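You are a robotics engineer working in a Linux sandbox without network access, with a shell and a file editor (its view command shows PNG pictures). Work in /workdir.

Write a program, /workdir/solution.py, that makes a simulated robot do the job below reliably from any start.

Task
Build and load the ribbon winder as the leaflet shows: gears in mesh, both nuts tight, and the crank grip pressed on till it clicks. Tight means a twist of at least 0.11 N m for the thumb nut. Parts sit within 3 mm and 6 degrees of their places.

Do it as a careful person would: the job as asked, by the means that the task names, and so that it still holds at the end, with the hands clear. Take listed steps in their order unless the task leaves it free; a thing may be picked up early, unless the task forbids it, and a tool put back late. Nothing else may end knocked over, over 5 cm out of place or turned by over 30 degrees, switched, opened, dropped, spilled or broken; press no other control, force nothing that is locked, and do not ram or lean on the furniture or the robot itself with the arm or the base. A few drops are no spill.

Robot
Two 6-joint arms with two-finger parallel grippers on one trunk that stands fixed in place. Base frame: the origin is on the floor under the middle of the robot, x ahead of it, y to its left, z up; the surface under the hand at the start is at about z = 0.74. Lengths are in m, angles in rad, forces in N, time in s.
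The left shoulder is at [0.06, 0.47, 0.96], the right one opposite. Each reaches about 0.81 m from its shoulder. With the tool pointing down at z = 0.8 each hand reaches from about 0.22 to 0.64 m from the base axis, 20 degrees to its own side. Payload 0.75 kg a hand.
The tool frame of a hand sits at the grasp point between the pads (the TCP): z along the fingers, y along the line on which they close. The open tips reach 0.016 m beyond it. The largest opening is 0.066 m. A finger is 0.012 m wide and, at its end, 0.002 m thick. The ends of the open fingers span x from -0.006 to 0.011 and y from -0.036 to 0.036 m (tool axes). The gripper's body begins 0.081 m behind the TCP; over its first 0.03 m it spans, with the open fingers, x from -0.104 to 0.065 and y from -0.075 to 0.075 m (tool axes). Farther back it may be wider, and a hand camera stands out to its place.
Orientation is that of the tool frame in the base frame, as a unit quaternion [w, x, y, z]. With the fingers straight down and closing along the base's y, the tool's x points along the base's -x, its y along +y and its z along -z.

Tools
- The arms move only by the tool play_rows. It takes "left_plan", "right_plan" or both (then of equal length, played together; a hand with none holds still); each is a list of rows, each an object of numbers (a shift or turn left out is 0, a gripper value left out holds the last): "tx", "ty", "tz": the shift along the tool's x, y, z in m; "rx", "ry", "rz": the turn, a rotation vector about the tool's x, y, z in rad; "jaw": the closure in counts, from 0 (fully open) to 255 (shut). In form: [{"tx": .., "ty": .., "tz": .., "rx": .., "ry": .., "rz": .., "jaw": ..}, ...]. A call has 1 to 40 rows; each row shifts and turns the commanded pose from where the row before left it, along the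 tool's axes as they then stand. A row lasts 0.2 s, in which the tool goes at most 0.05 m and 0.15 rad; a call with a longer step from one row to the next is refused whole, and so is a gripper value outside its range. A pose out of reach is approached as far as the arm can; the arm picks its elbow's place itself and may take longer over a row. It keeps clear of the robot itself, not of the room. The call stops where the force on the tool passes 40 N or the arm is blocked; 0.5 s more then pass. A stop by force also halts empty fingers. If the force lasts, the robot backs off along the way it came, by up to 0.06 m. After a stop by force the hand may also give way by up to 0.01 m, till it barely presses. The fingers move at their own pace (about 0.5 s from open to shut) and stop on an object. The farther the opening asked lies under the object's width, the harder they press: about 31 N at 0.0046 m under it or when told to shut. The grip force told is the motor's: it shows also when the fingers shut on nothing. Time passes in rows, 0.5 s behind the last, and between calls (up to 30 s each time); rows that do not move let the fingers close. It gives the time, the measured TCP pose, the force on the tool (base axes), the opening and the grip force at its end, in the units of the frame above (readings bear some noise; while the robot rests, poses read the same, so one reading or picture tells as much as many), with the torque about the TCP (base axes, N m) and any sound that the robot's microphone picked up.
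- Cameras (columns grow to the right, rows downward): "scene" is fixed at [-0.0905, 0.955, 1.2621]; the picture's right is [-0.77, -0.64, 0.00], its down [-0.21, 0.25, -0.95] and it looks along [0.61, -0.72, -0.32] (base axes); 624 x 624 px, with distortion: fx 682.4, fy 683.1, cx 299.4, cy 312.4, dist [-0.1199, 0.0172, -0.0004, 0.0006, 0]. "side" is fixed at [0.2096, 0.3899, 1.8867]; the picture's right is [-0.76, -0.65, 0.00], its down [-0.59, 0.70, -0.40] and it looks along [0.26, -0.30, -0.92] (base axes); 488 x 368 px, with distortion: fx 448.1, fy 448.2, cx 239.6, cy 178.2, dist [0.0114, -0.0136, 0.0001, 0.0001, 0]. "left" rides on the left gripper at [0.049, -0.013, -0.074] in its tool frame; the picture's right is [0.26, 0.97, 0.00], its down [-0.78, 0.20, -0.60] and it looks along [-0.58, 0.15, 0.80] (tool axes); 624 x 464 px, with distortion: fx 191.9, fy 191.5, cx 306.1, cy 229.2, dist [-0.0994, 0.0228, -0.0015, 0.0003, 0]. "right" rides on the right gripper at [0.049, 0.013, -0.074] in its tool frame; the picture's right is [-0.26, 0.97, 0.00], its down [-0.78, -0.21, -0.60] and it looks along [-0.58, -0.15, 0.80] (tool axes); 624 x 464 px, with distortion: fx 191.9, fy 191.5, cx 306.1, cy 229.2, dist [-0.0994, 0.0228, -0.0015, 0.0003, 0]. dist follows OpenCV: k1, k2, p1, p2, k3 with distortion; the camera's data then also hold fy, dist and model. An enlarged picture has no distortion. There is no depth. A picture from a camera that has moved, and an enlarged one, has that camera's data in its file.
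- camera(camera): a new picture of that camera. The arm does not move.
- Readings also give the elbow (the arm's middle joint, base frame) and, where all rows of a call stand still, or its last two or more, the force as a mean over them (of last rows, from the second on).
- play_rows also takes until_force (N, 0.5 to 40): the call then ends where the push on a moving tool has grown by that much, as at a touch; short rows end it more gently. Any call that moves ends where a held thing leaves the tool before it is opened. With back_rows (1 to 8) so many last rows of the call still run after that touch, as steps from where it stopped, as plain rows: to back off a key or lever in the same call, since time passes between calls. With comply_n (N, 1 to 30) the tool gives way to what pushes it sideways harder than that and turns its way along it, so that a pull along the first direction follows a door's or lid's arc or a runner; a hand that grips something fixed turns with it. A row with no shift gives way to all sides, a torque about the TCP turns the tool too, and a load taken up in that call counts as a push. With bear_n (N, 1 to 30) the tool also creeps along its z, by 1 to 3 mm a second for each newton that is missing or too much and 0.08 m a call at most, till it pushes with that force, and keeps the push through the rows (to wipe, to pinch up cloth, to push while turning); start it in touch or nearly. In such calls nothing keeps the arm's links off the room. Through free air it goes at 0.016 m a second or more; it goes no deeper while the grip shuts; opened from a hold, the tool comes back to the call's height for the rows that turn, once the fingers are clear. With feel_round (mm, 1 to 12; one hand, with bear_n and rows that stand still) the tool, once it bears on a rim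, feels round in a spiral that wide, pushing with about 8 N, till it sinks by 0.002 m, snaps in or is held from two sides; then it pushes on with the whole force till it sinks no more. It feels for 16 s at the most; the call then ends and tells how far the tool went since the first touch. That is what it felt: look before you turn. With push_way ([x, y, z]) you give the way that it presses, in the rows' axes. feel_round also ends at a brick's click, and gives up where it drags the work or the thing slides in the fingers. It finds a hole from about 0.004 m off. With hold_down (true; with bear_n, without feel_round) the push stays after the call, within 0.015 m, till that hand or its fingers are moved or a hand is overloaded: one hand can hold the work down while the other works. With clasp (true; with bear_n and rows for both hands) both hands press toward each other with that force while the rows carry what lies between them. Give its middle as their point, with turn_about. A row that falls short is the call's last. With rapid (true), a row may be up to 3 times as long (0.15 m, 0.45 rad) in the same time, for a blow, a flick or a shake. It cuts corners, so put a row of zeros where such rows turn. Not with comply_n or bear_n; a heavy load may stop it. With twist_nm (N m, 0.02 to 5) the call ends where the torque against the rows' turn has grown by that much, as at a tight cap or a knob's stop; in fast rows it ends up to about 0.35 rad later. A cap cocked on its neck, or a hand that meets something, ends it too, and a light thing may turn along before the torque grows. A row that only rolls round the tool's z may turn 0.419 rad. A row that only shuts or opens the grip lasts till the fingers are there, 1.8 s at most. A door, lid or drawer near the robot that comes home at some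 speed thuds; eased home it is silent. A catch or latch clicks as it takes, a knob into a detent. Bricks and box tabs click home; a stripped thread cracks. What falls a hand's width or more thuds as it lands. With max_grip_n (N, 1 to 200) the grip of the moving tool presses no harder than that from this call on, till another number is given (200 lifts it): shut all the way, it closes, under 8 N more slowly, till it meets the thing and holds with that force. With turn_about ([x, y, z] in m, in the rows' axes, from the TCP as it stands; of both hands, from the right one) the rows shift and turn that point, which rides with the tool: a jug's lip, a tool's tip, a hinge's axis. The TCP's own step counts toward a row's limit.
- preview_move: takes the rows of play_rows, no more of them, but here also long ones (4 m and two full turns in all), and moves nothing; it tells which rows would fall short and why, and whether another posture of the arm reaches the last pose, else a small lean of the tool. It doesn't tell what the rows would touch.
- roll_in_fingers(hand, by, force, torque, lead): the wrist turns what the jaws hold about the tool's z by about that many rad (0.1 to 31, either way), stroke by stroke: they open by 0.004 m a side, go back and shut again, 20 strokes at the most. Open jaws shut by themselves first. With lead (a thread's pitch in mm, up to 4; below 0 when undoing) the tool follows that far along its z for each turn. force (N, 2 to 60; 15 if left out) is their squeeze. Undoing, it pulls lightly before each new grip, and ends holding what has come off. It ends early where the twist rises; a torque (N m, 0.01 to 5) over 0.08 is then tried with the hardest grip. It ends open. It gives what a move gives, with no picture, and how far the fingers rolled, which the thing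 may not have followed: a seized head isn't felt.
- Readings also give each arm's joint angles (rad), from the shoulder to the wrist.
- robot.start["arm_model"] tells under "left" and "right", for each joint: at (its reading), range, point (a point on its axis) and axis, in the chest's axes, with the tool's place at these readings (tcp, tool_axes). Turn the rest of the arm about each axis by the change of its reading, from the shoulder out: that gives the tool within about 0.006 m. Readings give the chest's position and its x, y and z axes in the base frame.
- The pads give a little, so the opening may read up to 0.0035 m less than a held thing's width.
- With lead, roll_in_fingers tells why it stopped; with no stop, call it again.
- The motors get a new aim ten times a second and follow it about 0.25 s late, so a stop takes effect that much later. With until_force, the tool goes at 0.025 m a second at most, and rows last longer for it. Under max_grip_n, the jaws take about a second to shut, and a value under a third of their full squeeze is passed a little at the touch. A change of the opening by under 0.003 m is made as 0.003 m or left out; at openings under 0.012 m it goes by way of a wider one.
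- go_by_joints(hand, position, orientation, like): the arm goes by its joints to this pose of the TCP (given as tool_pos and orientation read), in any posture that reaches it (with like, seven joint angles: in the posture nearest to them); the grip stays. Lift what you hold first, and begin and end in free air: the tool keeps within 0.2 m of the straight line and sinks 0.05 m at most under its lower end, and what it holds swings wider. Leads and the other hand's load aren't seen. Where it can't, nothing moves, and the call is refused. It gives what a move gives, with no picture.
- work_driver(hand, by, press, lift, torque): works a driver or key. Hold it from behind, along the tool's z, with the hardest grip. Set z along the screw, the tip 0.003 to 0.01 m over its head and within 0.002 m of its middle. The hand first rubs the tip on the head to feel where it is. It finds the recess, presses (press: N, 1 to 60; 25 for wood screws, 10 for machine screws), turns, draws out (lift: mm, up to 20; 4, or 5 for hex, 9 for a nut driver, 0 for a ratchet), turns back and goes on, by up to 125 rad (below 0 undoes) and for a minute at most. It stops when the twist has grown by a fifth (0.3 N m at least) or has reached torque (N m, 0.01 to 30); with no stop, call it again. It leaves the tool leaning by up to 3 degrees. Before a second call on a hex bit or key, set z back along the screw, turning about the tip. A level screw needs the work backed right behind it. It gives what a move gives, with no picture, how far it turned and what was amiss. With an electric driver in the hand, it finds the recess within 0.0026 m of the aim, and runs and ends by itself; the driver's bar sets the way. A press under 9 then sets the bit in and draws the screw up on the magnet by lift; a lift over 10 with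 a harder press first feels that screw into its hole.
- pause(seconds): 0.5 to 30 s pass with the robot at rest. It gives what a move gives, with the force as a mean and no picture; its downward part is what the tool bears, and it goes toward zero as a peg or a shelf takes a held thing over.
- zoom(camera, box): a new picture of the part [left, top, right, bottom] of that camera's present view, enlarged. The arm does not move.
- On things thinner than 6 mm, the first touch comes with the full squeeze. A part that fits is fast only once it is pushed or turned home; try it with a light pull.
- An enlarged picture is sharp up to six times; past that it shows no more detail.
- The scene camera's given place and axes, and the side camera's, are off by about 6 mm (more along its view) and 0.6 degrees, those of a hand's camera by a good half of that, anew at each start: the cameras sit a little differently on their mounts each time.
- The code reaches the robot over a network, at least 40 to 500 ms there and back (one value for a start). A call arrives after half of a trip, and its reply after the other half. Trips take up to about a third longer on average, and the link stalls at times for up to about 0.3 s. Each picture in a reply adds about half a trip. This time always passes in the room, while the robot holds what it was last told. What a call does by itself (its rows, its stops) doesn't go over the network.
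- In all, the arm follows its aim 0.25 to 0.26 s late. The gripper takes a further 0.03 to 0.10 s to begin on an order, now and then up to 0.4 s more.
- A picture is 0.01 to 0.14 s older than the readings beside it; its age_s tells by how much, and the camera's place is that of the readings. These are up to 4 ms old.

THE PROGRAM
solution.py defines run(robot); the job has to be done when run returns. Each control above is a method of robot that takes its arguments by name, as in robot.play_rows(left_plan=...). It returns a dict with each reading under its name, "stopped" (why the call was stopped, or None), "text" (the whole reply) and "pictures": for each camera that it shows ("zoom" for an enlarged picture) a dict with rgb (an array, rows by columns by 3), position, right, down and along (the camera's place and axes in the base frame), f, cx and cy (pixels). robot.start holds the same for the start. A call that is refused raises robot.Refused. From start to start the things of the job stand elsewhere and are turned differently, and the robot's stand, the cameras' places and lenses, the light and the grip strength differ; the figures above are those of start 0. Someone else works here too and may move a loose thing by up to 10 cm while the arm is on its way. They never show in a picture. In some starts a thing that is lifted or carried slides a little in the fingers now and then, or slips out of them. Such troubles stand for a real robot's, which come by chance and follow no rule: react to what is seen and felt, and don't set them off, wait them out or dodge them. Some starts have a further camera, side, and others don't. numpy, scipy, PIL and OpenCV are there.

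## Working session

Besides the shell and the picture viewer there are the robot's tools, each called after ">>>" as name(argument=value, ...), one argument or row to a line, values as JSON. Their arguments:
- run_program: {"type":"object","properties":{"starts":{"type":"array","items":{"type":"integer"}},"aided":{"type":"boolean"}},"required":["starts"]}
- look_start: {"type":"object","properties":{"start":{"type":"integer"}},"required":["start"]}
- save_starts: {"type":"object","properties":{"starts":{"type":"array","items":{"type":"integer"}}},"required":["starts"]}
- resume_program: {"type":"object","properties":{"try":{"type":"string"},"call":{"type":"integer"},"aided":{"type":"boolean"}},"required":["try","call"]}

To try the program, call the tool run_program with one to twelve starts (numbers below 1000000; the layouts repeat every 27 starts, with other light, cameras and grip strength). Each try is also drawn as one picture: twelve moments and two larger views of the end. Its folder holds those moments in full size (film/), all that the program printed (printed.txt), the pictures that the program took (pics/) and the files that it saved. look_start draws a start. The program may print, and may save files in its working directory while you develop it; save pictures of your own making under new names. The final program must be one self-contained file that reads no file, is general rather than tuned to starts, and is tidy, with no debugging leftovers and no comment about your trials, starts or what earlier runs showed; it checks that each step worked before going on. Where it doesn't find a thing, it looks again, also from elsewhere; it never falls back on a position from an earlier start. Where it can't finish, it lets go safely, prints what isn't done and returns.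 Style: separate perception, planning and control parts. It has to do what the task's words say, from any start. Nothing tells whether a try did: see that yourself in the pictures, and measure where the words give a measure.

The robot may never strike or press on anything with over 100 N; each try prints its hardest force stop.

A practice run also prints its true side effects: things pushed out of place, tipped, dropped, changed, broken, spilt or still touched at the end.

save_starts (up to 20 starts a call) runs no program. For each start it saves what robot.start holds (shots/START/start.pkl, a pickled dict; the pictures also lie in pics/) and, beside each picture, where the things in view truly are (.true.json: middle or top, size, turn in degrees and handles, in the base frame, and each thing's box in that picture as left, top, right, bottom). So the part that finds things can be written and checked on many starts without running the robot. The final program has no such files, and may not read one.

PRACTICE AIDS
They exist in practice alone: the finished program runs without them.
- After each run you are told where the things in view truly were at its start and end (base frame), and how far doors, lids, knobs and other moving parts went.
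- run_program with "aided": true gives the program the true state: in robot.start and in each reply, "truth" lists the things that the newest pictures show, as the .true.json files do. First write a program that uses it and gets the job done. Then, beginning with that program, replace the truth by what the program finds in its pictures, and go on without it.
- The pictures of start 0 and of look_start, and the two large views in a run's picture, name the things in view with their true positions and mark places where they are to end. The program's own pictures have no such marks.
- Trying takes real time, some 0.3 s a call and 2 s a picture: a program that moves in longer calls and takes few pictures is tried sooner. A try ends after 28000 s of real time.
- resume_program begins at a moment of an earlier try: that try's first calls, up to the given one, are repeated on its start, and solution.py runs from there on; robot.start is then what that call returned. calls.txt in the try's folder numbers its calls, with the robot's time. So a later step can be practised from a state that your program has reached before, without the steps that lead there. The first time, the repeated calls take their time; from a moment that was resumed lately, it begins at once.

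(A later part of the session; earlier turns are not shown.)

```bash
cd /workdir; cat dev/final.py dev/t20.py; python dev/final.py; wc -l solution.py; grep -n "note\b\|note(" solution.py; awk 'length>120' solution.py | head; python -m pyflakes solution.py 2>&1 | head
```

```text
# src/*.py without the note() lines -> solution.py
import glob,re,ast
s=''.join(open(f).read() for f in sorted(glob.glob('/workdir/src/*.py')))
s=re.sub(r'(?m)^ *note\(.*\n','',s)
s=re.sub(r'\n+\n(# =+\n# [A-Z])',r'\n\n\n\1',s)
ast.parse(s);assert 'note(' not in s
open('/workdir/solution.py','w').write(s)
names=set(re.findall(r'(?m)^(?:def|class) (\w+)',s))|set(re.findall(r'(?m)^    def (\w+)',s))|{n for l in re.findall(r'(?m)^([A-Z_, ]+) = ',s) for n in l.split(', ')}
print('unused:',[n for n in sorted(names) if len(re.findall(r'\b%s\b'%n,s))<2 and not n.startswith('__')])
print('long:',[(i+1,len(l)) for i,l in enumerate(s.split('\n')) if len(l)>120]);print(s.count('\n'),'lines')
from load import *
import os
runs=[r for r in sorted(glob.glob('runs/0[3-5]*')) if os.path.exists(r+'/log.pkl') and int(r[5:8])>=41]
seen=set()
for r in runs:
    k=r.split('start')[1]
    if k in seen: continue
    try:
        L=pickle.load(open(r+'/log.pkl','rb'))
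        old=next(a for n,a,_ in L if n=='note' and a[0]=='found')
    except StopIteration: continue
    seen.add(k)
    if len(seen)%2!=int(sys.argv[1]): continue
    M,V,F,th,poses,ok=calib(r);sc=read_scene(V,poses[:2],poses[2])
    print(r,['-' if p.pose is None and o is None else 'LOST' if p.pose is None else 'new' if o is None else int(norm(p.centre-apply(o,p.middle))/MM) for p,o in zip(sc.parts,old[1:])],flush=True)
unused: ['run']
long: []
2472 lines
2472 solution.py
python3.13: No module named pyflakes
```

```bash
cd /workdir; sed -i "s/glob.glob('runs\/0\[3-5\]\*')/glob.glob('runs\/06[24]*')/" dev/t20.py; (timeout 400 python dev/t20.py 0 > /tmp/o0 2>&1 &  sleep 3; timeout 400 python dev/t20.py 1 > /tmp/o1 2>&1; wait); cat /tmp/o0 /tmp/o1; python dev/final.py; grep -n "for _ in range(22)" -A9 solution.py
```

```text
runs/062_start228 [0, 0, 0, 0, 0, 0, 0, 0, 0]
runs/062_start230 [0, 0, 0, 0, 0, 0, 0, 0, 0]
runs/062_start232 [0, 0, 0, 0, 0, 0, 0, 0, 0]
runs/062_start234 [0, 0, 0, 0, 0, 0, 0, 0, 0]
runs/062_start236 [0, 0, 0, 0, 0, 0, 0, 0, 0]
runs/062_start238 [0, 0, 0, 0, 0, 0, 0, 0, 0]
runs/064_start240 [0, 0, 0, 0, 0, 0, 0, 0, 0]
runs/064_start242 [0, 0, 0, 0, 0, 0, 0, 0, 0]
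runs/064_start247 [0, 0, 0, 0, 0, 0, 0, 0, 0]
runs/064_start254 [0, 0, 0, 0, 0, 0, 0, 0, 0]
runs/064_start256 [0, 0, 0, 0, 0, 0, 0, 0, 0]
runs/064_start264 [0, 0, 0, 0, 0, 0, 0, 0, 0]
runs/062_start227 [0, 0, 0, 0, 0, 0, 0, 0, 0]
runs/062_start229 [0, 0, 0, 0, 0, 0, 0, 0, 0]
runs/062_start231 [0, 0, 0, 0, 0, 0, 0, 0, 0]
runs/062_start233 [0, 0, 0, 0, 0, 0, 0, 0, 0]
runs/062_start235 [0, 0, 0, 0, 0, 0, 0, 0, 0]
runs/062_start237 [0, 0, 0, 0, 0, 0, 0, 0, 0]
runs/064_start239 [0, 0, 0, 0, 0, 0, 0, 0, 0]
runs/064_start241 [0, 0, 0, 0, 0, 0, 0, 0, 0]
runs/064_start245 [0, 0, 0, 0, 0, 0, 0, 0, 0]
runs/064_start253 [0, 0, 0, 0, 0, 0, 0, 0, 0]
runs/064_start255 [0, 0, 0, 0, 0, 0, 0, 0, 0]
runs/064_start263 [0, 0, 0, 0, 0, 0, 0, 0, 0]
unused: ['run']
long: []
2472 lines
2360:        for _ in range(22):
2361-            arm.roll(0.02, 0.015)
2362-            twists.append(arm.twist)
2363-            most = max(most, sum(twists[-3:]) / 3)
2364-            if most > FIRM:
2365-                break
2366-        return most
2367-
2368-    # ---- the crank grip ----
2369-
```

>>> run_program(
  starts=[324,325,326,327,328,329,330,331,332,333,334,335],
)

```text
start 324: the program ran to its end; ended at 1209 s after 692 calls; force stops 0; side effects: none; picture: runs/066_start324/film.png
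truly, at the start (base frame, m): winder base middle [0.576, -0.001, 0.783], turned 11.0 degrees; large gear middle [0.601, -0.212, 0.766], turned -57.0 degrees; small gear middle [0.544, -0.307, 0.763], turned -166.0 degrees; geared spindle middle [0.575, 0.229, 0.785], turned 167.0 degrees; empty core middle [0.495, 0.24, 0.766], turned -90.0 degrees; top flange middle [0.62, 0.345, 0.76], turned -90.0 degrees; supply roll middle [0.497, 0.319, 0.766], turned 63.0 degrees; thumb nut middle [0.396, 0.117, 0.747], turned 170.0 degrees; thumb nut middle [0.619, -0.313, 0.76], turned -154.0 degrees; crank grip middle [0.387, -0.277, 0.747], turned -113.0 degrees; spool board middle [0.555, 0.29, 0.747], turned -90.0 degrees; gear board middle [0.555, -0.25, 0.747], turned -90.0 degrees
truly, at the end (base frame, m): winder base middle [0.345, -0.086, 0.783], turned 10.0 degrees; large gear middle [0.416, -0.073, 0.765], turned -15.0 degrees; small gear middle [0.369, -0.082, 0.762], turned -152.0 degrees; geared spindle middle [0.339, -0.087, 0.784], turned 122.0 degrees; empty core middle [0.34, -0.087, 0.79], turned -118.0 degrees; top flange middle [0.339, -0.087, 0.809], turned -144.0 degrees; supply roll middle [0.269, -0.098, 0.79], turned -124.0 degrees; thumb nut middle [0.416, -0.073, 0.784], turned 72.0 degrees; thumb nut middle [0.339, -0.087, 0.823], turned 38.0 degrees; crank grip middle [0.437, -0.079, 0.788], turned 20.0 degrees; hair clip box middle [0.31, -0.655, 0.756], turned -90.0 degrees; shipping label middle [0.415, -0.7, 0.815], turned -90.0 degrees; satin petal box middle [0.21, -0.655, 0.755], turned -91.0 degrees; label feeder middle [0.441, -0.7, 0.777], turned -90.0 degrees; spool board middle [0.555, 0.29, 0.747], turned -90.0 degrees;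 gear board middle [0.555, -0.25, 0.747], turned -90.0 degrees
crank nut, attempt 1: the right arm stopped: stopped in row 9 (right hand): the held thing left the tool; the commanded pose is now the measured one
supply roll, attempt 1: the left arm stopped: stopped in row 6 (left hand): the held thing left the tool; the commanded pose is now the measured one
the supply roll is not seen in the fingers; letting go where it is
supply roll, attempt 2: the supply roll cannot be put down as it is held
The winder is built and loaded.

start 325: the program ran to its end; ended at 1083 s after 582 calls; force stops 0; side effects: none; picture: runs/066_start325/film.png
truly, at the start (base frame, m): winder base middle [0.545, 0.01, 0.783], turned -114.0 degrees; large gear middle [0.615, -0.205, 0.766], turned -90.0 degrees; small gear middle [0.62, -0.31, 0.763], turned -90.0 degrees; geared spindle middle [0.62, 0.248, 0.785], turned -88.0 degrees; empty core middle [0.532, 0.242, 0.766], turned -96.0 degrees; top flange middle [0.616, 0.353, 0.76], turned -88.0 degrees; supply roll middle [0.537, 0.33, 0.766], turned -104.0 degrees; thumb nut middle [0.44, -0.257, 0.76], turned -3.0 degrees; thumb nut middle [0.532, -0.26, 0.76], turned -123.0 degrees; crank grip middle [0.384, -0.269, 0.747], turned -176.0 degrees; shipping label middle [0.415, -0.7, 0.815], turned -90.0 degrees; label feeder middle [0.441, -0.7, 0.777], turned -90.0 degrees; hair clip box middle [0.31, -0.655, 0.756], turned -90.0 degrees; satin petal box middle [0.21, -0.655, 0.755], turned -91.0 degrees; brown carton left wall middle [0.32, -0.89, 0.748], turned to 2.0 degrees (shut 90.0, open 0.0); brown carton left top flap middle [0.405, -0.89, 0.748], turned to 0.0 degrees (shut 90.0, open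 0.0)
truly, at the end (base frame, m): winder base middle [0.373, -0.022, 0.783], turned -113.0 degrees; large gear middle [0.344, -0.088, 0.765], turned -78.0 degrees; small gear middle [0.364, -0.044, 0.762], turned -50.0 degrees; geared spindle middle [0.375, -0.015, 0.784], turned -123.0 degrees; empty core middle [0.375, -0.015, 0.79], turned -123.0 degrees; top flange middle [0.375, -0.016, 0.809], turned -131.0 degrees; supply roll middle [0.403, 0.05, 0.79], turned 166.0 degrees; thumb nut middle [0.344, -0.088, 0.784], turned -178.0 degrees; thumb nut middle [0.375, -0.016, 0.823], turned 62.0 degrees; crank grip middle [0.349, -0.109, 0.788], turned -164.0 degrees; hair clip box middle [0.31, -0.655, 0.756], turned -90.0 degrees; shipping label middle [0.415, -0.7, 0.815], turned -90.0 degrees; satin petal box middle [0.21, -0.655, 0.755], turned -91.0 degrees; label feeder middle [0.441, -0.7, 0.777], turned -90.0 degrees; spool board middle [0.553, 0.296, 0.747], turned -88.0 degrees; gear board middle [0.555, -0.25, 0.747], turned -90.0 degrees
truly, parts that move: brown carton left wall turns from 90 (shut) to 0 (open) degrees: 2 at the start, 2 to 2 on the way, 2 at the end; brown carton left top flap turns from 90 (shut) to 0 (open) degrees: 0 at the start, 0 to 0 on the way, 0 at the end
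crank grip, attempt 1: the crank grip cannot be put down as it is held
the crank grip cannot be put down as it is held; letting go where it is
The winder is built and loaded.

start 326: the program ran to its end; ended at 1102 s after 614 calls; force stops 0; side effects: none; picture: runs/066_start326/film.png
truly, at the start (base frame, m): winder base middle [0.622, 0.029, 0.783], turned -21.0 degrees; large gear middle [0.665, -0.246, 0.766], turned 9.0 degrees; small gear middle [0.551, -0.308, 0.763], turned 156.0 degrees; geared spindle middle [0.67, 0.24, 0.785], turned -90.0 degrees; empty core middle [0.58, 0.264, 0.766], turned -107.0 degrees; top flange middle [0.626, 0.34, 0.76], turned -21.0 degrees; supply roll middle [0.545, 0.345, 0.766], turned -90.0 degrees; thumb nut middle [0.537, -0.41, 0.747], turned 39.0 degrees; thumb nut middle [0.571, -0.249, 0.76], turned -61.0 degrees; crank grip middle [0.689, -0.101, 0.754], turned 97.0 degrees; shipping label middle [0.465, -0.7, 0.815], turned -90.0 degrees; hair clip box middle [0.36, -0.655, 0.756], turned -90.0 degrees; satin petal box middle [0.26, -0.655, 0.755], turned -91.0 degrees; label feeder middle [0.491, -0.7, 0.777], turned -90.0 degrees; brown carton left wall middle [0.37, -0.89, 0.748], turned to 2.0 degrees (shut 90.0, open 0.0); brown carton left bottom flap middle [0.285, -0.89, 0.748], turned to 0.0 degrees (shut 90.0, open 0.0)
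truly, at the end (base frame, m): winder base middle [0.36, -0.035, 0.783], turned -17.0 degrees; large gear middle [0.428, -0.057, 0.765], turned 41.0 degrees; small gear middle [0.382, -0.043, 0.762], turned 143.0 degrees; geared spindle middle [0.353, -0.033, 0.784], turned -106.0 degrees; empty core middle [0.353, -0.033, 0.79], turned -174.0 degrees; top flange middle [0.353, -0.033, 0.809], turned -71.0 degrees; supply roll middle [0.285, -0.012, 0.79], turned -146.0 degrees; thumb nut middle [0.353, -0.033, 0.823], turned -127.0 degrees; thumb nut middle [0.428, -0.057, 0.784], turned 117.0 degrees; crank grip middle [0.444, -0.043, 0.788], turned 7.0 degrees; hair clip box middle [0.36, -0.655, 0.756], turned -90.0 degrees; satin petal box middle [0.26, -0.655, 0.755], turned -91.0 degrees; shipping label middle [0.465, -0.7, 0.815], turned -90.0 degrees; label feeder middle [0.491, -0.7, 0.777], turned -90.0 degrees; spool board middle [0.605, 0.29, 0.747], turned -90.0 degrees; gear board middle [0.604, -0.242, 0.747], turned -85.0 degrees
truly, parts that move: brown carton left wall turns from 90 (shut) to 0 (open) degrees: 2 at the start, 2 to 2 on the way, 2 at the end; brown carton left bottom flap turns from 90 (shut) to 0 (open) degrees: 0 at the start, 0 to 0 on the way, 0 at the end
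The winder is built and loaded.

start 327: the program ran to its end; ended at 935 s after 516 calls; force stops 0; side effects: none; picture: runs/066_start327/film.png
truly, at the start (base frame, m): winder base middle [0.545, -0.067, 0.783], turned -76.0 degrees; large gear middle [0.599, -0.334, 0.766], turned -89.0 degrees; small gear middle [0.572, -0.403, 0.763], turned 1.0 degrees; geared spindle middle [0.62, 0.14, 0.785], turned -90.0 degrees; empty core middle [0.542, 0.133, 0.766], turned -26.0 degrees; top flange middle [0.608, 0.236, 0.76], turned -127.0 degrees; supply roll middle [0.495, 0.245, 0.766], turned -90.0 degrees; thumb nut middle [0.416, 0.032, 0.747], turned 126.0 degrees; thumb nut middle [0.501, -0.35, 0.76], turned 90.0 degrees; crank grip middle [0.459, -0.201, 0.747], turned 83.0 degrees; spool board middle [0.555, 0.19, 0.747], turned -90.0 degrees; gear board middle [0.54, -0.38, 0.747], turned -89.0 degrees
truly, at the end (base frame, m): winder base middle [0.446, -0.094, 0.783], turned -75.0 degrees; large gear middle [0.464, -0.163, 0.765], turned -93.0 degrees; small gear middle [0.452, -0.117, 0.762], turned 63.0 degrees; geared spindle middle [0.444, -0.087, 0.784], turned -95.0 degrees; empty core middle [0.444, -0.087, 0.79], turned -72.0 degrees; top flange middle [0.444, -0.087, 0.809], turned -175.0 degrees; supply roll middle [0.426, -0.018, 0.79], turned -105.0 degrees; thumb nut middle [0.444, -0.088, 0.823], turned -97.0 degrees; thumb nut middle [0.464, -0.164, 0.784], turned -93.0 degrees; crank grip middle [0.463, -0.185, 0.788], turned 167.0 degrees; gear board middle [0.54, -0.38, 0.747], turned -89.0 degrees; hair clip box middle [0.31, -0.755, 0.756], turned -90.0 degrees; satin petal box middle [0.21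, -0.755, 0.755], turned -91.0 degrees; shipping label middle [0.415, -0.8, 0.815], turned -90.0 degrees; label feeder middle [0.441, -0.8, 0.777], turned -90.0 degrees
The winder is built and loaded.

start 328: the program ran to its end; ended at 1027 s after 533 calls; force stops 0; side effects: none; picture: runs/066_start328/film.png
truly, at the start (base frame, m): winder base middle [0.527, 0.068, 0.783], turned 170.0 degrees; large gear middle [0.611, -0.187, 0.766], turned -90.0 degrees; small gear middle [0.556, -0.274, 0.763], turned 94.0 degrees; geared spindle middle [0.568, 0.232, 0.785], turned 149.0 degrees; empty core middle [0.495, 0.24, 0.766], turned -90.0 degrees; top flange middle [0.62, 0.345, 0.76], turned -90.0 degrees; supply roll middle [0.54, 0.338, 0.766], turned 12.0 degrees; thumb nut middle [0.554, -0.12, 0.76], turned -55.0 degrees; thumb nut middle [0.492, -0.192, 0.76], turned 151.0 degrees; crank grip middle [0.637, -0.075, 0.747], turned 152.0 degrees; shipping label middle [0.415, -0.7, 0.815], turned -90.0 degrees; label feeder middle [0.441, -0.7, 0.777], turned -90.0 degrees; hair clip box middle [0.31, -0.655, 0.756], turned -90.0 degrees; satin petal box middle [0.21, -0.655, 0.755], turned -91.0 degrees; brown carton left wall middle [0.32, -0.89, 0.748], turned to 2.0 degrees (shut 90.0, open 0.0); brown carton left top flap middle [0.405, -0.89, 0.748], turned to 0.0 degrees (shut 90.0, open 0.0)
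truly, at the end (base frame, m): winder base middle [0.392, -0.039, 0.783], turned 177.0 degrees; large gear middle [0.32, -0.035, 0.765], turned -87.0 degrees; small gear middle [0.368, -0.038, 0.762], turned 87.0 degrees; geared spindle middle [0.399, -0.039, 0.784], turned 129.0 degrees; empty core middle [0.398, -0.039, 0.79], turned -115.0 degrees; top flange middle [0.399, -0.04, 0.809], turned -131.0 degrees; supply roll middle [0.469, -0.043, 0.79], turned 12.0 degrees; thumb nut middle [0.32, -0.035, 0.784], turned 128.0 degrees; thumb nut middle [0.399, -0.039, 0.823], turned -37.0 degrees; crank grip middle [0.321, -0.057, 0.788], turned 10.0 degrees; hair clip box middle [0.31, -0.655, 0.756], turned -90.0 degrees; shipping label middle [0.415, -0.7, 0.815], turned -90.0 degrees; satin petal box middle [0.21, -0.655, 0.755], turned -91.0 degrees; label feeder middle [0.441, -0.7, 0.777], turned -90.0 degrees; spool board middle [0.555, 0.29, 0.747], turned -90.0 degrees; gear board middle [0.551, -0.232, 0.747], turned -90.0 degrees
truly, parts that move: brown carton left wall turns from 90 (shut) to 0 (open) degrees: 2 at the start, 2 to 2 on the way, 2 at the end; brown carton left top flap turns from 90 (shut) to 0 (open) degrees: 0 at the start, 0 to 0 on the way, 0 at the end
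The winder is built and loaded.

start 329: the program ran to its end; ended at 1071 s after 573 calls; force stops 0; side effects: none; picture: runs/066_start329/film.png
truly, at the start (base frame, m): winder base middle [0.552, -0.07, 0.783], turned -86.0 degrees; large gear middle [0.613, -0.305, 0.766], turned -91.0 degrees; small gear middle [0.543, -0.409, 0.763], turned 60.0 degrees; geared spindle middle [0.62, 0.14, 0.785], turned -90.0 degrees; empty core middle [0.5, 0.151, 0.766], turned 171.0 degrees; top flange middle [0.583, 0.224, 0.76], turned 170.0 degrees; supply roll middle [0.495, 0.245, 0.766], turned -90.0 degrees; thumb nut middle [0.54, -0.272, 0.76], turned -70.0 degrees; thumb nut middle [0.492, -0.347, 0.76], turned -91.0 degrees; crank grip middle [0.411, -0.172, 0.747], turned -119.0 degrees; gear board middle [0.552, -0.348, 0.747], turned -91.0 degrees; spool board middle [0.555, 0.19, 0.747], turned -90.0 degrees
truly, at the end (base frame, m): winder base middle [0.444, -0.079, 0.783], turned -74.0 degrees; large gear middle [0.464, -0.147, 0.765], turned -97.0 degrees; small gear middle [0.451, -0.101, 0.762], turned 117.0 degrees; geared spindle middle [0.441, -0.072, 0.784], turned -118.0 degrees; empty core middle [0.441, -0.072, 0.79], turned 177.0 degrees; top flange middle [0.441, -0.072, 0.809], turned 101.0 degrees; supply roll middle [0.421, -0.004, 0.79], turned -128.0 degrees; thumb nut middle [0.442, -0.072, 0.823], turned 109.0 degrees; thumb nut middle [0.464, -0.148, 0.784], turned 82.0 degrees; crank grip middle [0.461, -0.169, 0.788], turned 116.0 degrees; gear board middle [0.552, -0.348, 0.747], turned -91.0 degrees; hair clip box middle [0.31, -0.755, 0.756], turned -90.0 degrees; satin petal box middle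 [0.21, -0.755, 0.755], turned -91.0 degrees; shipping label middle [0.415, -0.8, 0.815], turned -90.0 degrees; label feeder middle [0.441, -0.8, 0.777], turned -90.0 degrees
large gear, attempt 1: the right arm stopped: stopped in row 7 (right hand): the held thing left the tool; the commanded pose is now the measured one
large gear, attempt 2: the right arm stopped: stopped in row 6 (right hand): the held thing left the tool; the commanded pose is now the measured one
The winder is built and loaded.

start 330: the program ran to its end; ended at 1041 s after 571 calls; force stops 0; side effects: none; picture: runs/066_start330/film.png
truly, at the start (base frame, m): winder base middle [0.546, 0.012, 0.783], turned 117.0 degrees; large gear middle [0.613, -0.189, 0.766], turned 132.0 degrees; small gear middle [0.617, -0.29, 0.763], turned -167.0 degrees; geared spindle middle [0.597, 0.23, 0.785], turned 20.0 degrees; empty core middle [0.495, 0.265, 0.766], turned -17.0 degrees; top flange middle [0.62, 0.345, 0.76], turned -90.0 degrees; supply roll middle [0.495, 0.345, 0.766], turned -90.0 degrees; thumb nut middle [0.716, -0.331, 0.747], turned 29.0 degrees; thumb nut middle [0.536, -0.283, 0.76], turned 63.0 degrees; crank grip middle [0.419, -0.297, 0.758], turned 162.0 degrees; shipping label middle [0.415, -0.7, 0.815], turned -90.0 degrees; hair clip box middle [0.31, -0.655, 0.756], turned -90.0 degrees; label feeder middle [0.441, -0.7, 0.777], turned -90.0 degrees; satin petal box middle [0.21, -0.655, 0.755], turned -91.0 degrees; brown carton left wall middle [0.32, -0.89, 0.748], turned to 2.0 degrees (shut 90.0, open 0.0); brown carton left top flap middle [0.405, -0.89, 0.748], turned to 0.0 degrees (shut 90.0, open 0.0)
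truly, at the end (base frame, m): winder base middle [0.316, -0.022, 0.783], turned 118.0 degrees; large gear middle [0.282, 0.041, 0.765], turned -156.0 degrees; small gear middle [0.305, -0.001, 0.762], turned -76.0 degrees; geared spindle middle [0.319, -0.029, 0.784], turned -12.0 degrees; empty core middle [0.319, -0.029, 0.79], turned -47.0 degrees; top flange middle [0.319, -0.029, 0.809], turned -148.0 degrees; supply roll middle [0.353, -0.092, 0.79], turned -103.0 degrees; thumb nut middle [0.319, -0.028, 0.823], turned -179.0 degrees; thumb nut middle [0.282, 0.041, 0.784], turned -105.0 degrees; crank grip middle [0.262, 0.033, 0.788], turned 4.0 degrees; hair clip box middle [0.31, -0.655, 0.756], turned -90.0 degrees; shipping label middle [0.415, -0.7, 0.815], turned -90.0 degrees; satin petal box middle [0.21, -0.655, 0.755], turned -91.0 degrees; label feeder middle [0.441, -0.7, 0.777], turned -90.0 degrees; spool board middle [0.555, 0.29, 0.747], turned -90.0 degrees; gear board middle [0.555, -0.25, 0.747], turned -90.0 degrees
truly, parts that move: brown carton left wall turns from 90 (shut) to 0 (open) degrees: 2 at the start, 2 to 2 on the way, 2 at the end; brown carton left top flap turns from 90 (shut) to 0 (open) degrees: 0 at the start, 0 to 0 on the way, 0 at the end
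large gear, attempt 1: the left arm stopped: stopped in row 1 (left hand): the held thing left the tool; the commanded pose is now the measured one
The winder is built and loaded.

start 331: the program ran to its end; ended at 1683 s after 863 calls; force stops 0; side effects: none; picture: runs/066_start331/film.png
truly, at the start (base frame, m): winder base middle [0.542, 0.015, 0.783], turned -118.0 degrees; large gear middle [0.613, -0.283, 0.766], turned -107.0 degrees; small gear middle [0.528, -0.299, 0.763], turned 73.0 degrees; geared spindle middle [0.584, 0.244, 0.785], turned -2.0 degrees; empty core middle [0.495, 0.24, 0.766], turned -90.0 degrees; top flange middle [0.62, 0.345, 0.76], turned -90.0 degrees; supply roll middle [0.548, 0.345, 0.766], turned 179.0 degrees; thumb nut middle [0.69, -0.189, 0.752], turned 59.0 degrees; thumb nut middle [0.51, -0.227, 0.76], turned 64.0 degrees; crank grip middle [0.392, -0.234, 0.747], turned 177.0 degrees; shipping label middle [0.415, -0.7, 0.815], turned -90.0 degrees; hair clip box middle [0.31, -0.655, 0.756], turned -90.0 degrees; label feeder middle [0.441, -0.7, 0.777], turned -90.0 degrees; satin petal box middle [0.21, -0.655, 0.755], turned -91.0 degrees; brown carton left wall middle [0.32, -0.89, 0.748], turned to 2.0 degrees (shut 90.0, open 0.0); brown carton left top flap middle [0.405, -0.89, 0.748], turned to 0.0 degrees (shut 90.0, open 0.0)
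truly, at the end (base frame, m): winder base middle [0.369, -0.022, 0.783], turned -133.0 degrees; large gear middle [0.32, -0.074, 0.765], turned -70.0 degrees; small gear middle [0.353, -0.039, 0.762], turned 90.0 degrees; geared spindle middle [0.374, -0.017, 0.784], turned -7.0 degrees; empty core middle [0.373, -0.016, 0.79], turned -114.0 degrees; top flange middle [0.373, -0.017, 0.809], turned -124.0 degrees; supply roll middle [0.422, 0.035, 0.79], turned -160.0 degrees; thumb nut middle [0.32, -0.075, 0.784], turned 147.0 degrees; thumb nut middle [0.373, -0.017, 0.823], turned -113.0 degrees; crank grip middle [0.327, -0.095, 0.788], turned 73.0 degrees; hair clip box middle [0.31, -0.655, 0.756], turned -90.0 degrees; shipping label middle [0.415, -0.7, 0.815], turned -90.0 degrees; satin petal box middle [0.21, -0.655, 0.755], turned -91.0 degrees; label feeder middle [0.441, -0.7, 0.777], turned -90.0 degrees; spool board middle [0.555, 0.29, 0.747], turned -90.0 degrees; gear board middle [0.545, -0.245, 0.747], turned -91.0 degrees
truly, parts that move: brown carton left wall turns from 90 (shut) to 0 (open) degrees: 2 at the start, 2 to 2 on the way, 2 at the end; brown carton left top flap turns from 90 (shut) to 0 (open) degrees: 0 at the start, 0 to 0 on the way, 0 at the end
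large gear, attempt 1: the right arm stopped: stopped in row 1 (right hand): the held thing left the tool; the commanded pose is now the measured one
crank grip, attempt 1: the crank grip does not click
crank grip, attempt 2: the crank grip is nowhere to be seen
crank grip, attempt 3: the crank grip is nowhere to be seen
crank grip, attempt 4: the crank grip is nowhere to be seen
crank grip, attempt 5: the crank grip does not click
the crank grip is not seen in the fingers; letting go where it is
crank grip, attempt 6: the crank grip does not click
The winder is built and loaded.

start 332: the program ran to its end; ended at 871 s after 511 calls; force stops 0; side effects: none; picture: runs/066_start332/film.png
truly, at the start (base frame, m): winder base middle [0.524, -0.081, 0.783], turned -124.0 degrees; large gear middle [0.566, -0.293, 0.766], turned 77.0 degrees; small gear middle [0.588, -0.375, 0.763], turned -168.0 degrees; geared spindle middle [0.62, 0.14, 0.785], turned -90.0 degrees; empty core middle [0.546, 0.17, 0.766], turned 8.0 degrees; top flange middle [0.62, 0.245, 0.76], turned -90.0 degrees; supply roll middle [0.495, 0.245, 0.766], turned -90.0 degrees; thumb nut middle [0.546, -0.457, 0.76], turned -106.0 degrees; thumb nut middle [0.506, -0.41, 0.76], turned -141.0 degrees; crank grip middle [0.435, -0.402, 0.761], turned 158.0 degrees; spool board middle [0.555, 0.19, 0.747], turned -90.0 degrees; gear board middle [0.555, -0.35, 0.747], turned -90.0 degrees
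truly, at the end (base frame, m): winder base middle [0.441, -0.087, 0.783], turned -131.0 degrees; large gear middle [0.393, -0.142, 0.765], turned 91.0 degrees; small gear middle [0.425, -0.105, 0.762], turned -125.0 degrees; geared spindle middle [0.445, -0.083, 0.784], turned -108.0 degrees; empty core middle [0.445, -0.083, 0.79], turned 5.0 degrees; top flange middle [0.445, -0.083, 0.809], turned -150.0 degrees; supply roll middle [0.492, -0.029, 0.79], turned 175.0 degrees; thumb nut middle [0.445, -0.082, 0.823], turned 91.0 degrees; thumb nut middle [0.393, -0.142, 0.784], turned 39.0 degrees; crank grip middle [0.393, -0.12, 0.788], turned 103.0 degrees; gear board middle [0.555, -0.35, 0.747], turned -90.0 degrees; hair clip box middle [0.31, -0.755, 0.756], turned -90.0 degrees; satin petal box middle [0.21, -0.755, 0.755], turned -91.0 degrees; shipping label middle [0.415, -0.8, 0.815], turned -90.0 degrees; label feeder middle [0.441, -0.8, 0.777], turned -90.0 degrees; spool board middle [0.555, 0.19, 0.747], turned -90.0 degrees
The winder is built and loaded.

start 333: the program ran to its end; ended at 977 s after 564 calls; force stops 0; side effects: none; picture: runs/066_start333/film.png
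truly, at the start (base frame, m): winder base middle [0.526, 0.037, 0.783], turned -88.0 degrees; large gear middle [0.555, -0.192, 0.766], turned 95.0 degrees; small gear middle [0.6, -0.314, 0.763], turned -90.0 degrees; geared spindle middle [0.569, 0.24, 0.785], turned 166.0 degrees; empty core middle [0.495, 0.24, 0.766], turned -90.0 degrees; top flange middle [0.62, 0.345, 0.76], turned -90.0 degrees; supply roll middle [0.495, 0.345, 0.766], turned -90.0 degrees; thumb nut middle [0.437, -0.093, 0.747], turned 18.0 degrees; thumb nut middle [0.585, -0.268, 0.76], turned -2.0 degrees; crank grip middle [0.594, -0.388, 0.747], turned -92.0 degrees; gear board middle [0.535, -0.255, 0.747], turned -90.0 degrees; spool board middle [0.555, 0.29, 0.747], turned -90.0 degrees
truly, at the end (base frame, m): winder base middle [0.366, -0.021, 0.783], turned -93.0 degrees; large gear middle [0.362, -0.093, 0.765], turned 119.0 degrees; small gear middle [0.364, -0.045, 0.762], turned -68.0 degrees; geared spindle middle [0.366, -0.014, 0.784], turned 152.0 degrees; empty core middle [0.366, -0.014, 0.79], turned -98.0 degrees; top flange middle [0.367, -0.015, 0.809], turned -103.0 degrees; supply roll middle [0.37, 0.057, 0.79], turned -158.0 degrees; thumb nut middle [0.362, -0.093, 0.784], turned 174.0 degrees; thumb nut middle [0.366, -0.015, 0.823], turned -174.0 degrees; crank grip middle [0.352, -0.075, 0.788], turned 129.0 degrees; hair clip box middle [0.31, -0.655, 0.756], turned -90.0 degrees; shipping label middle [0.415, -0.7, 0.815], turned -90.0 degrees; satin petal box middle [0.21, -0.655, 0.755], turned -91.0 degrees; label feeder middle [0.441, -0.7, 0.777], turned -90.0 degrees; spool board middle [0.555, 0.29, 0.747], turned -90.0 degrees; gear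 board middle [0.535, -0.255, 0.747], turned -90.0 degrees
The winder is built and loaded.

start 334: the program ran to its end; ended at 1049 s after 594 calls; force stops 0; side effects: none; picture: runs/066_start334/film.png
truly, at the start (base frame, m): winder base middle [0.546, 0.013, 0.783], turned 108.0 degrees; large gear middle [0.582, -0.212, 0.766], turned 95.0 degrees; small gear middle [0.62, -0.31, 0.763], turned -90.0 degrees; geared spindle middle [0.612, 0.234, 0.785], turned -98.0 degrees; empty core middle [0.532, 0.24, 0.766], turned 65.0 degrees; top flange middle [0.591, 0.341, 0.76], turned 50.0 degrees; supply roll middle [0.502, 0.354, 0.766], turned -98.0 degrees; thumb nut middle [0.466, -0.375, 0.75], turned -133.0 degrees; thumb nut middle [0.53, -0.287, 0.76], turned 176.0 degrees; crank grip middle [0.702, -0.385, 0.747], turned 121.0 degrees; gear board middle [0.555, -0.25, 0.747], turned -90.0 degrees; spool board middle [0.555, 0.292, 0.747], turned -98.0 degrees
truly, at the end (base frame, m): winder base middle [0.304, -0.047, 0.783], turned 116.0 degrees; large gear middle [0.273, 0.018, 0.765], turned 109.0 degrees; small gear middle [0.294, -0.026, 0.762], turned -2.0 degrees; geared spindle middle [0.308, -0.053, 0.784], turned -146.0 degrees; empty core middle [0.307, -0.052, 0.79], turned 27.0 degrees; top flange middle [0.308, -0.053, 0.809], turned 0.0 degrees; supply roll middle [0.339, -0.118, 0.79], turned -115.0 degrees; thumb nut middle [0.273, 0.018, 0.784], turned 1.0 degrees; thumb nut middle [0.307, -0.053, 0.823], turned 4.0 degrees; crank grip middle [0.266, 0.038, 0.788], turned -49.0 degrees; hair clip box middle [0.31, -0.655, 0.756], turned -90.0 degrees; shipping label middle [0.415, -0.7, 0.815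], turned -90.0 degrees; satin petal box middle [0.21, -0.655, 0.755], turned -91.0 degrees; label feeder middle [0.441, -0.7, 0.777], turned -90.0 degrees; spool board middle [0.555, 0.292, 0.747], turned -98.0 degrees; gear board middle [0.555, -0.25, 0.747], turned -90.0 degrees
small gear, attempt 1: the small gear does not sit in its place
The winder is built and loaded.

start 335: the program ran to its end; ended at 910 s after 512 calls; force stops 0; side effects: none; picture: runs/066_start335/film.png
truly, at the start (base frame, m): winder base middle [0.513, -0.033, 0.783], turned -166.0 degrees; large gear middle [0.61, -0.197, 0.766], turned -91.0 degrees; small gear middle [0.496, -0.278, 0.763], turned -76.0 degrees; geared spindle middle [0.566, 0.225, 0.785], turned 85.0 degrees; empty core middle [0.497, 0.236, 0.766], turned -88.0 degrees; top flange middle [0.618, 0.345, 0.76], turned -88.0 degrees; supply roll middle [0.514, 0.33, 0.766], turned -60.0 degrees; thumb nut middle [0.438, 0.104, 0.747], turned 78.0 degrees; thumb nut middle [0.531, -0.208, 0.76], turned -57.0 degrees; crank grip middle [0.526, -0.383, 0.747], turned 145.0 degrees; spool board middle [0.555, 0.288, 0.747], turned -88.0 degrees; gear board middle [0.549, -0.241, 0.747], turned -91.0 degrees
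truly, at the end (base frame, m): winder base middle [0.393, -0.028, 0.783], turned -173.0 degrees; large gear middle [0.321, -0.036, 0.765], turned -79.0 degrees; small gear middle [0.369, -0.031, 0.762], turned -80.0 degrees; geared spindle middle [0.399, -0.027, 0.784], turned 57.0 degrees; empty core middle [0.399, -0.027, 0.79], turned -123.0 degrees; top flange middle [0.399, -0.027, 0.809], turned -143.0 degrees; supply roll middle [0.47, -0.019, 0.79], turned -101.0 degrees; thumb nut middle [0.321, -0.036, 0.784], turned -143.0 degrees; thumb nut middle [0.399, -0.027, 0.823], turned 122.0 degrees; crank grip middle [0.325, -0.057, 0.788], turned 3.0 degrees; hair clip box middle [0.31, -0.655, 0.756], turned -90.0 degrees; shipping label middle [0.415, -0.7, 0.815], turned -90.0 degrees; satin petal box middle [0.21, -0.655, 0.755], turned -91.0 degrees; label feeder middle [0.441, -0.7, 0.777], turned -90.0 degrees; spool board middle [0.555, 0.288, 0.747], turned -88.0 degrees; gear board middle [0.549, -0.241, 0.747], turned -91.0 degrees
The winder is built and loaded.
```

```bash
cd /workdir; cp solution.py dev/final_066.py; cp -r src dev/src_066; cat dev/replay.py dev/pics.py; ls runs/066_start331 | head
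```

```text
# views of a run without a log, rebuilt from its pictures
from load import *
import json
from PIL import Image
def rebuilt(run,start,gaps={}):
    S=pickle.load(open('runs/'+start+'/log.pkl','rb'))[0][2];M={h:ArmModel(h,S) for h in SIDES};V={}
    for f in sorted(glob.glob('runs/'+run+'/pics/*.json')):
        n,kind=f.split('/')[-1][:-5].split('_');n=int(n)
        if n==0 or kind not in('left','right','zoom'): continue
        p=json.load(open(f));p['rgb']=np.array(Image.open(f[:-4]+'png').convert('RGB'))
        cam=frame(Rotation.from_matrix(np.transpose([p[k] for k in('right','down','along')])).as_matrix(),p['position'])
        def make(h):
            T=cam@inv(M[h].given_mount);q=M[h].inverse(T)
            if q is None: return None
            x,y,z,w=Rotation.from_matrix(T[:3,:3]).as_quat()
            return View(p,M[h],{h+'_orientation':[w,x,y,z],h+'_tool_pos':T[:3,3],h+'_finger_gap':gaps.get(n,.066),h+'_joint angles':np.insert(q*M[h].signs,2,0)})
        V[n]=make(kind) if kind!='zoom' else {h:make(h) for h in SIDES}
    return M,V
def surveyed(M,V):
    ks=sorted(V);F=[V[ks[0]]['right'],V[ks[7]]['left']];tours=[[V[k] for k in ks[1:7]],[V[k] for k in ks[8:14]]]
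    for f,t in zip(F,tours):
        print(calibrate_mount(f))
        for v in t: v.update()
        balance_white(f.model,t)
    views=tours[0]+tours[1];poses=calibrate_arms(list(M.values()),F,views)
    for v in V.values():
        for w in (v.values() if isinstance(v,dict) else [v]):
            if w: w.update()
    return read_scene(views,poses[:2],poses[2])
# pics.py run first last : contact sheet of the program's own pictures, by picture number
import sys,glob
from PIL import Image,ImageDraw
fs=[f for f in sorted(glob.glob('runs/%s/pics/*.png'%sys.argv[1])) if int(sys.argv[2])<=int(f.split('/')[-1][:3])<=int(sys.argv[3]) and (len(sys.argv)>4 or 'zoom' in f)]
n=len(fs);c=3 if n<=6 else 4 if n<=12 else 5;w=1500//c;h=w*3//4
W=Image.new('RGB',(w*c,h*((n+c-1)//c)))
for k,f in enumerate(fs):
    i=Image.open(f).convert('RGB').resize((w,h));ImageDraw.Draw(i).text((4,4),f.split('/')[-1],fill=(255,0,255));W.paste(i,(k%c*w,k//c*h))
W.save('/tmp/a.png');print(n)
calls.txt
film
film.png
pics
printed.txt
solution.py
```

View /workdir/runs/066_start331/film.png

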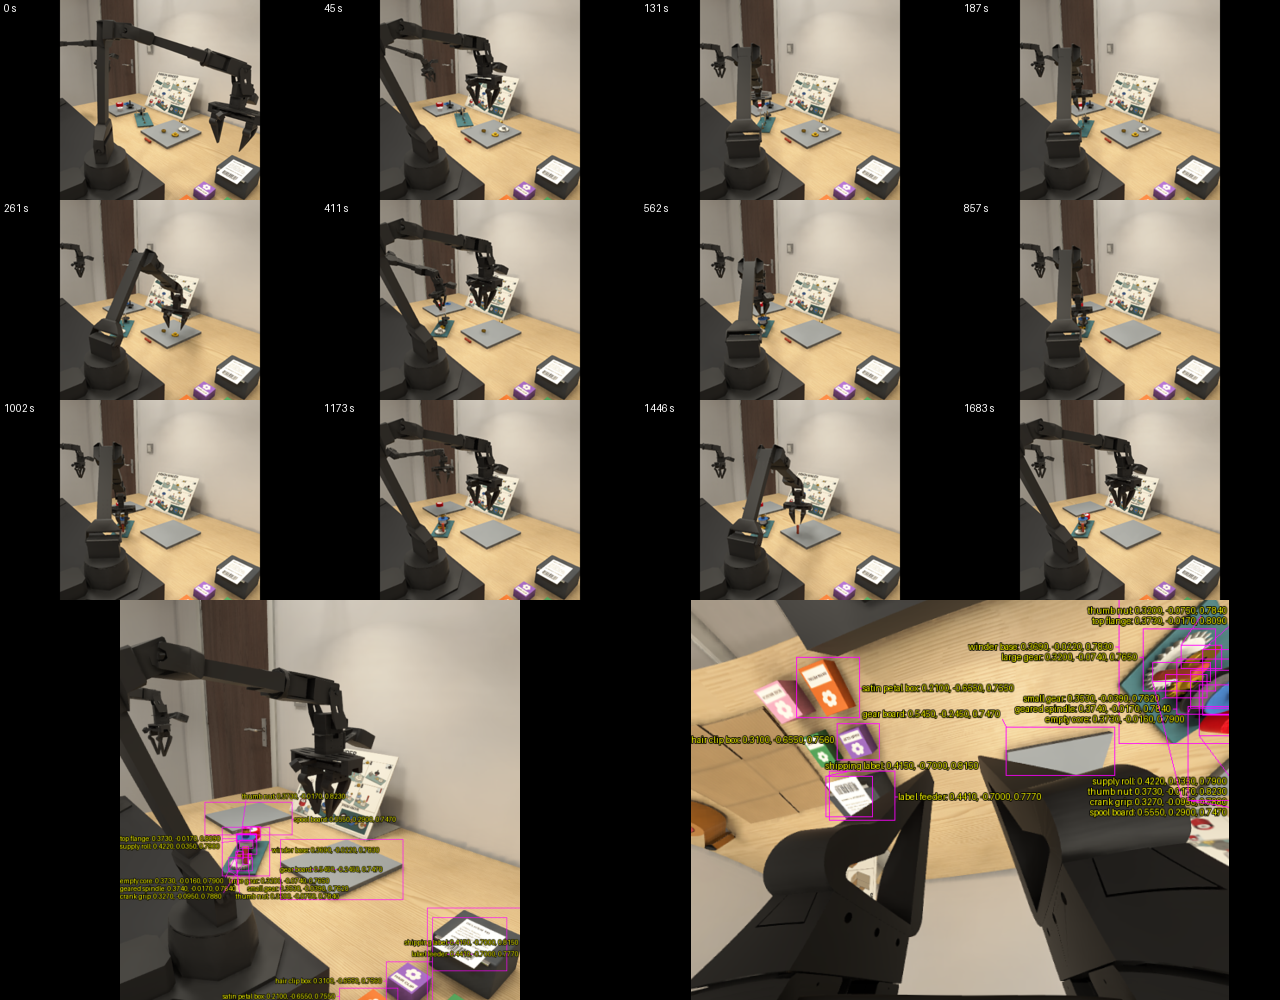

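```bash
cd /workdir; grep -n -v play_rows runs/066_start331/calls.txt | awk -F: '{print $2}' | awk '$1>480' | awk '{printf "%s/%s/%s ", $1,$2,substr($4,1,1)}'; echo; ls runs/066_start331/pics/*.png | tail -110 | xargs -n1 basename | tr '\n' ' '
```

```text
488/916.3/z 499/936.3/z 513/960.6/z 514/960.9/c 516/963.6/z 543/1043.4/c 546/1047.9/z 549/1050.9/z 551/1053.8/c 553/1057.5/c 555/1060.0/c 557/1064.3/c 559/1070.7/c 561/1074.6/c 563/1077.8/c 566/1084.8/c 568/1087.5/c 570/1090.1/c 572/1094.4/c 574/1100.5/c 576/1104.5/c 578/1107.6/c 581/1117.5/c 584/1121.7/z 587/1124.8/z 589/1127.6/c 591/1131.3/c 593/1133.8/c 595/1138.2/c 597/1144.3/c 599/1148.2/c 601/1151.3/c 604/1157.6/c 606/1160.4/c 608/1162.9/c 610/1167.2/c 612/1173.4/c 614/1177.3/c 616/1180.4/c 619/1190.3/c 622/1194.4/z 625/1197.5/z 627/1200.3/c 629/1204.0/c 631/1206.6/c 633/1210.9/c 635/1217.0/c 637/1221.0/c 639/1224.1/c 643/1235.8/z 645/1239.2/c 647/1242.3/c 649/1244.8/c 651/1249.3/c 653/1255.5/c 655/1259.4/c 657/1262.6/c 660/1269.1/c 662/1271.8/c 664/1274.3/c 666/1278.7/c 668/1284.8/c 670/1288.7/c 672/1291.8/c 674/1295.9/c 677/1300.0/z 680/1303.2/z 690/1319.9/z 691/1320.5/c 693/1323.6/z 713/1371.6/z 715/1377.1/z 719/1384.4/c 722/1388.6/z 725/1393.0/z 727/1397.9/z 729/1401.3/c 731/1406.5/c 733/1409.0/c 735/1413.3/c 737/1419.5/c 739/1423.4/c 741/1426.5/c 744/1436.8/z 757/1463.4/z 758/1464.0/c 760/1467.2/z 779/1513.8/z 781/1519.8/z 790/1535.4/c 793/1541.5/z 795/1546.7/z 798/1552.5/z 809/1572.0/z 810/1572.3/c 812/1575.5/z 832/1619.8/z 846/1644.5/z 847/1644.8/c 849/1646.7/z 860/1674.1/z 
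478_zoom.png 484_zoom.png 489_zoom.png 494_zoom.png 499_zoom.png 519_zoom.png 522_zoom.png 524_zoom.png 527_zoom.png 537_zoom.png 548_zoom.png 563_zoom.png 564_right.png 566_zoom.png 594_right.png 597_zoom.png 600_zoom.png 602_right.png 605_right.png 607_right.png 609_right.png 611_right.png 613_right.png 615_right.png 618_left.png 620_left.png 622_left.png 624_left.png 626_left.png 628_left.png 630_left.png 634_right.png 637_zoom.png 640_zoom.png 642_right.png 644_right.png 646_right.png 648_right.png 650_right.png 652_right.png 654_right.png 657_left.png 659_left.png 661_left.png 663_left.png 666_left.png 668_left.png 670_left.png 673_right.png 676_zoom.png 679_zoom.png 681_right.png 683_right.png 685_right.png 687_right.png 689_right.png 691_right.png 693_right.png 698_zoom.png 700_left.png 702_left.png 704_left.png 706_left.png 708_left.png 710_left.png 712_left.png 715_right.png 717_right.png 719_right.png 721_right.png 723_right.png 725_right.png 727_right.png 729_right.png 732_zoom.png 736_zoom.png 746_zoom.png 747_right.png 749_zoom.png 770_zoom.png 772_zoom.png 776_right.png 779_zoom.png 782_zoom.png 784_zoom.png 786_right.png 788_right.png 790_right.png 792_right.png 794_right.png 796_right.png 798_right.png 801_zoom.png 815_zoom.png 816_right.png 818_zoom.png 837_zoom.png 839_zoom.png 849_right.png 852_zoom.png 854_zoom.png 857_zoom.png 868_zoom.png 869_right.png 871_zoom.png 892_zoom.png 906_zoom.png 907_left.png 909_zoom.png 920_zoom.png 
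```

```bash
cd /workdir; for r in runs/06[24]_*; do echo "$r: $(awk '/state crank_nut|state crank nut|check large gear </{f=1} f&&/ press /{print $3, $6}' $r/notes.txt | awk '$1>0{sub(/\)/,"",$2); printf "%s ", $1}')"; done; grep -n "press\|trouble\|held crank\|entry\|offer\|gap" runs/064_start264/notes.txt | tail -42 | cut -c1-170
```

```text
runs/062_start227: 
runs/062_start228: 4 7 
runs/062_start229: 4 7 
runs/062_start230: 4 7 
runs/062_start231: 4 7 
runs/062_start232: 4 7 9 11 
runs/062_start233: 4 7 
runs/062_start234: 4 7 
runs/062_start235: 4 7 
runs/062_start236: 4 7 9 11 13 4 7 
runs/062_start237: 4 7 
runs/062_start238: 4 7 
runs/064_start239: 4 7 
runs/064_start240: 4 7 9 11 
runs/064_start241: 4 7 
runs/064_start242: 4 7 
runs/064_start245: 
runs/064_start247: 4 7 
runs/064_start253: 4 7 
runs/064_start254: 4 7 9 11 13 4 7 9 11 13 
runs/064_start255: 4 7 
runs/064_start256: 4 7 
runs/064_start263: 4 7 
runs/064_start264: 4 7 9 11 13 4 7 
146:374 press 3 (-0.2 0.1 0.0|-0.2 0.2 -2.3) [1.6 -1.0 7.1] 
147:374 entry -7.275 [1.6 -1.0 7.1]
150:380 offer [-0.4 -0.6 2.7]
153:385 offer [0.5 0.1 4.2]
156:394 offer [0.5 1.4 5.4]
159:403 offer [-0.1 1.2 4.7]
162:410 offer [-0.6 -0.5 4.3]
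165:417 offer [-0.1 0.5 3.1]
168:423 offer [-0.1 0.0 1.5]
171:428 offer [0.1 -0.3 2.2]
182:452 gap 0.0136
183:456 held crank grip 0.7 <479.3 -247.9 772.9 y109 l3.2>
186:476 gap 0.0136
187:479 held crank grip 0.82 <474.9 -89.1 839.0 y16 l0.6>
189:482 held crank grip 0.78 <474.8 -89.0 795.7 y16 l0.5>
191:487 offer [-0.1 -0.6 3.7]
192:489 entry -5.845 [-2.1 -2.7 -0.9]
193:491 press 4 (-0.3 0.1 0.1|-0.3 -1.2 -0.5) [-1.4 -2.0 4.1] 
194:492 press 0 (-0.3 0.1 0.1|-0.3 -1.1 -0.6) [8.1 5.7 1.5] 
195:493 press 7 (-0.2 0.1 0.1|-0.1 -1.7 -2.3) [3.8 4.2 11.5] 
196:494 press 0 (-0.2 0.1 0.1|-0.1 -1.5 -1.8) [0.1 0.3 2.7] 
197:495 press 9 (-0.4 0.0 0.1|-0.7 -2.2 -3.7) [4.0 3.6 13.2] 
198:496 press 0 (-0.3 0.2 0.1|-1.1 -2.1 -3.4) [4.1 4.0 -1.8] 
199:497 press 11 (-0.3 0.2 -0.1|0.2 -1.1 -3.1) [4.3 3.7 12.5] 
200:498 press 0 (-0.3 0.2 -0.1|0.0 -1.1 -2.8) [1.4 1.0 -0.7] 
201:499 press 13 (0.0 -0.3 -0.4|1.5 -1.2 -2.9) [3.7 3.3 12.4] 
202:500 press 0 (-0.0 -0.3 -0.3|1.4 -0.9 -2.5) [4.0 3.0 0.5] 
203:500 trouble the crank grip does not click
204:502 held crank grip 0.39 <479.7 -89.8 757.5 y16 l2.7>
205:504 held crank grip 0.58 <480.4 -260.6 781.0 y-0 l1.0>
212:531 gap 0.0136
213:534 held crank grip 0.83 <476.3 -94.7 841.7 y16 l0.3>
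215:537 held crank grip 0.79 <473.3 -95.5 794.0 y16 l0.8>
217:544 offer [0.4 -1.0 1.6]
218:546 entry -3.637 [-0.9 -1.6 -0.3]
220:549 press 4 (-0.0 -0.1 -1.6|0.6 -0.7 -0.5) [-1.2 -3.1 6.1] 
221:550 press 0 (0.0 -0.4 -1.5|1.0 -0.2 -0.5) [3.9 2.5 2.1] 
222:551 press 7 (-0.8 0.1 -1.6|0.5 -2.6 -7.3) [4.9 2.7 9.3] snap
223:552 press 0 (-0.7 0.1 -1.6|0.4 -2.5 -7.3) [4.4 3.6 0.1] snap
228:568 gap 0.056
233:575 offer [0.3 -0.5 3.8]
234:577 entry -6.251 [-3.9 5.1 -1.4]
```

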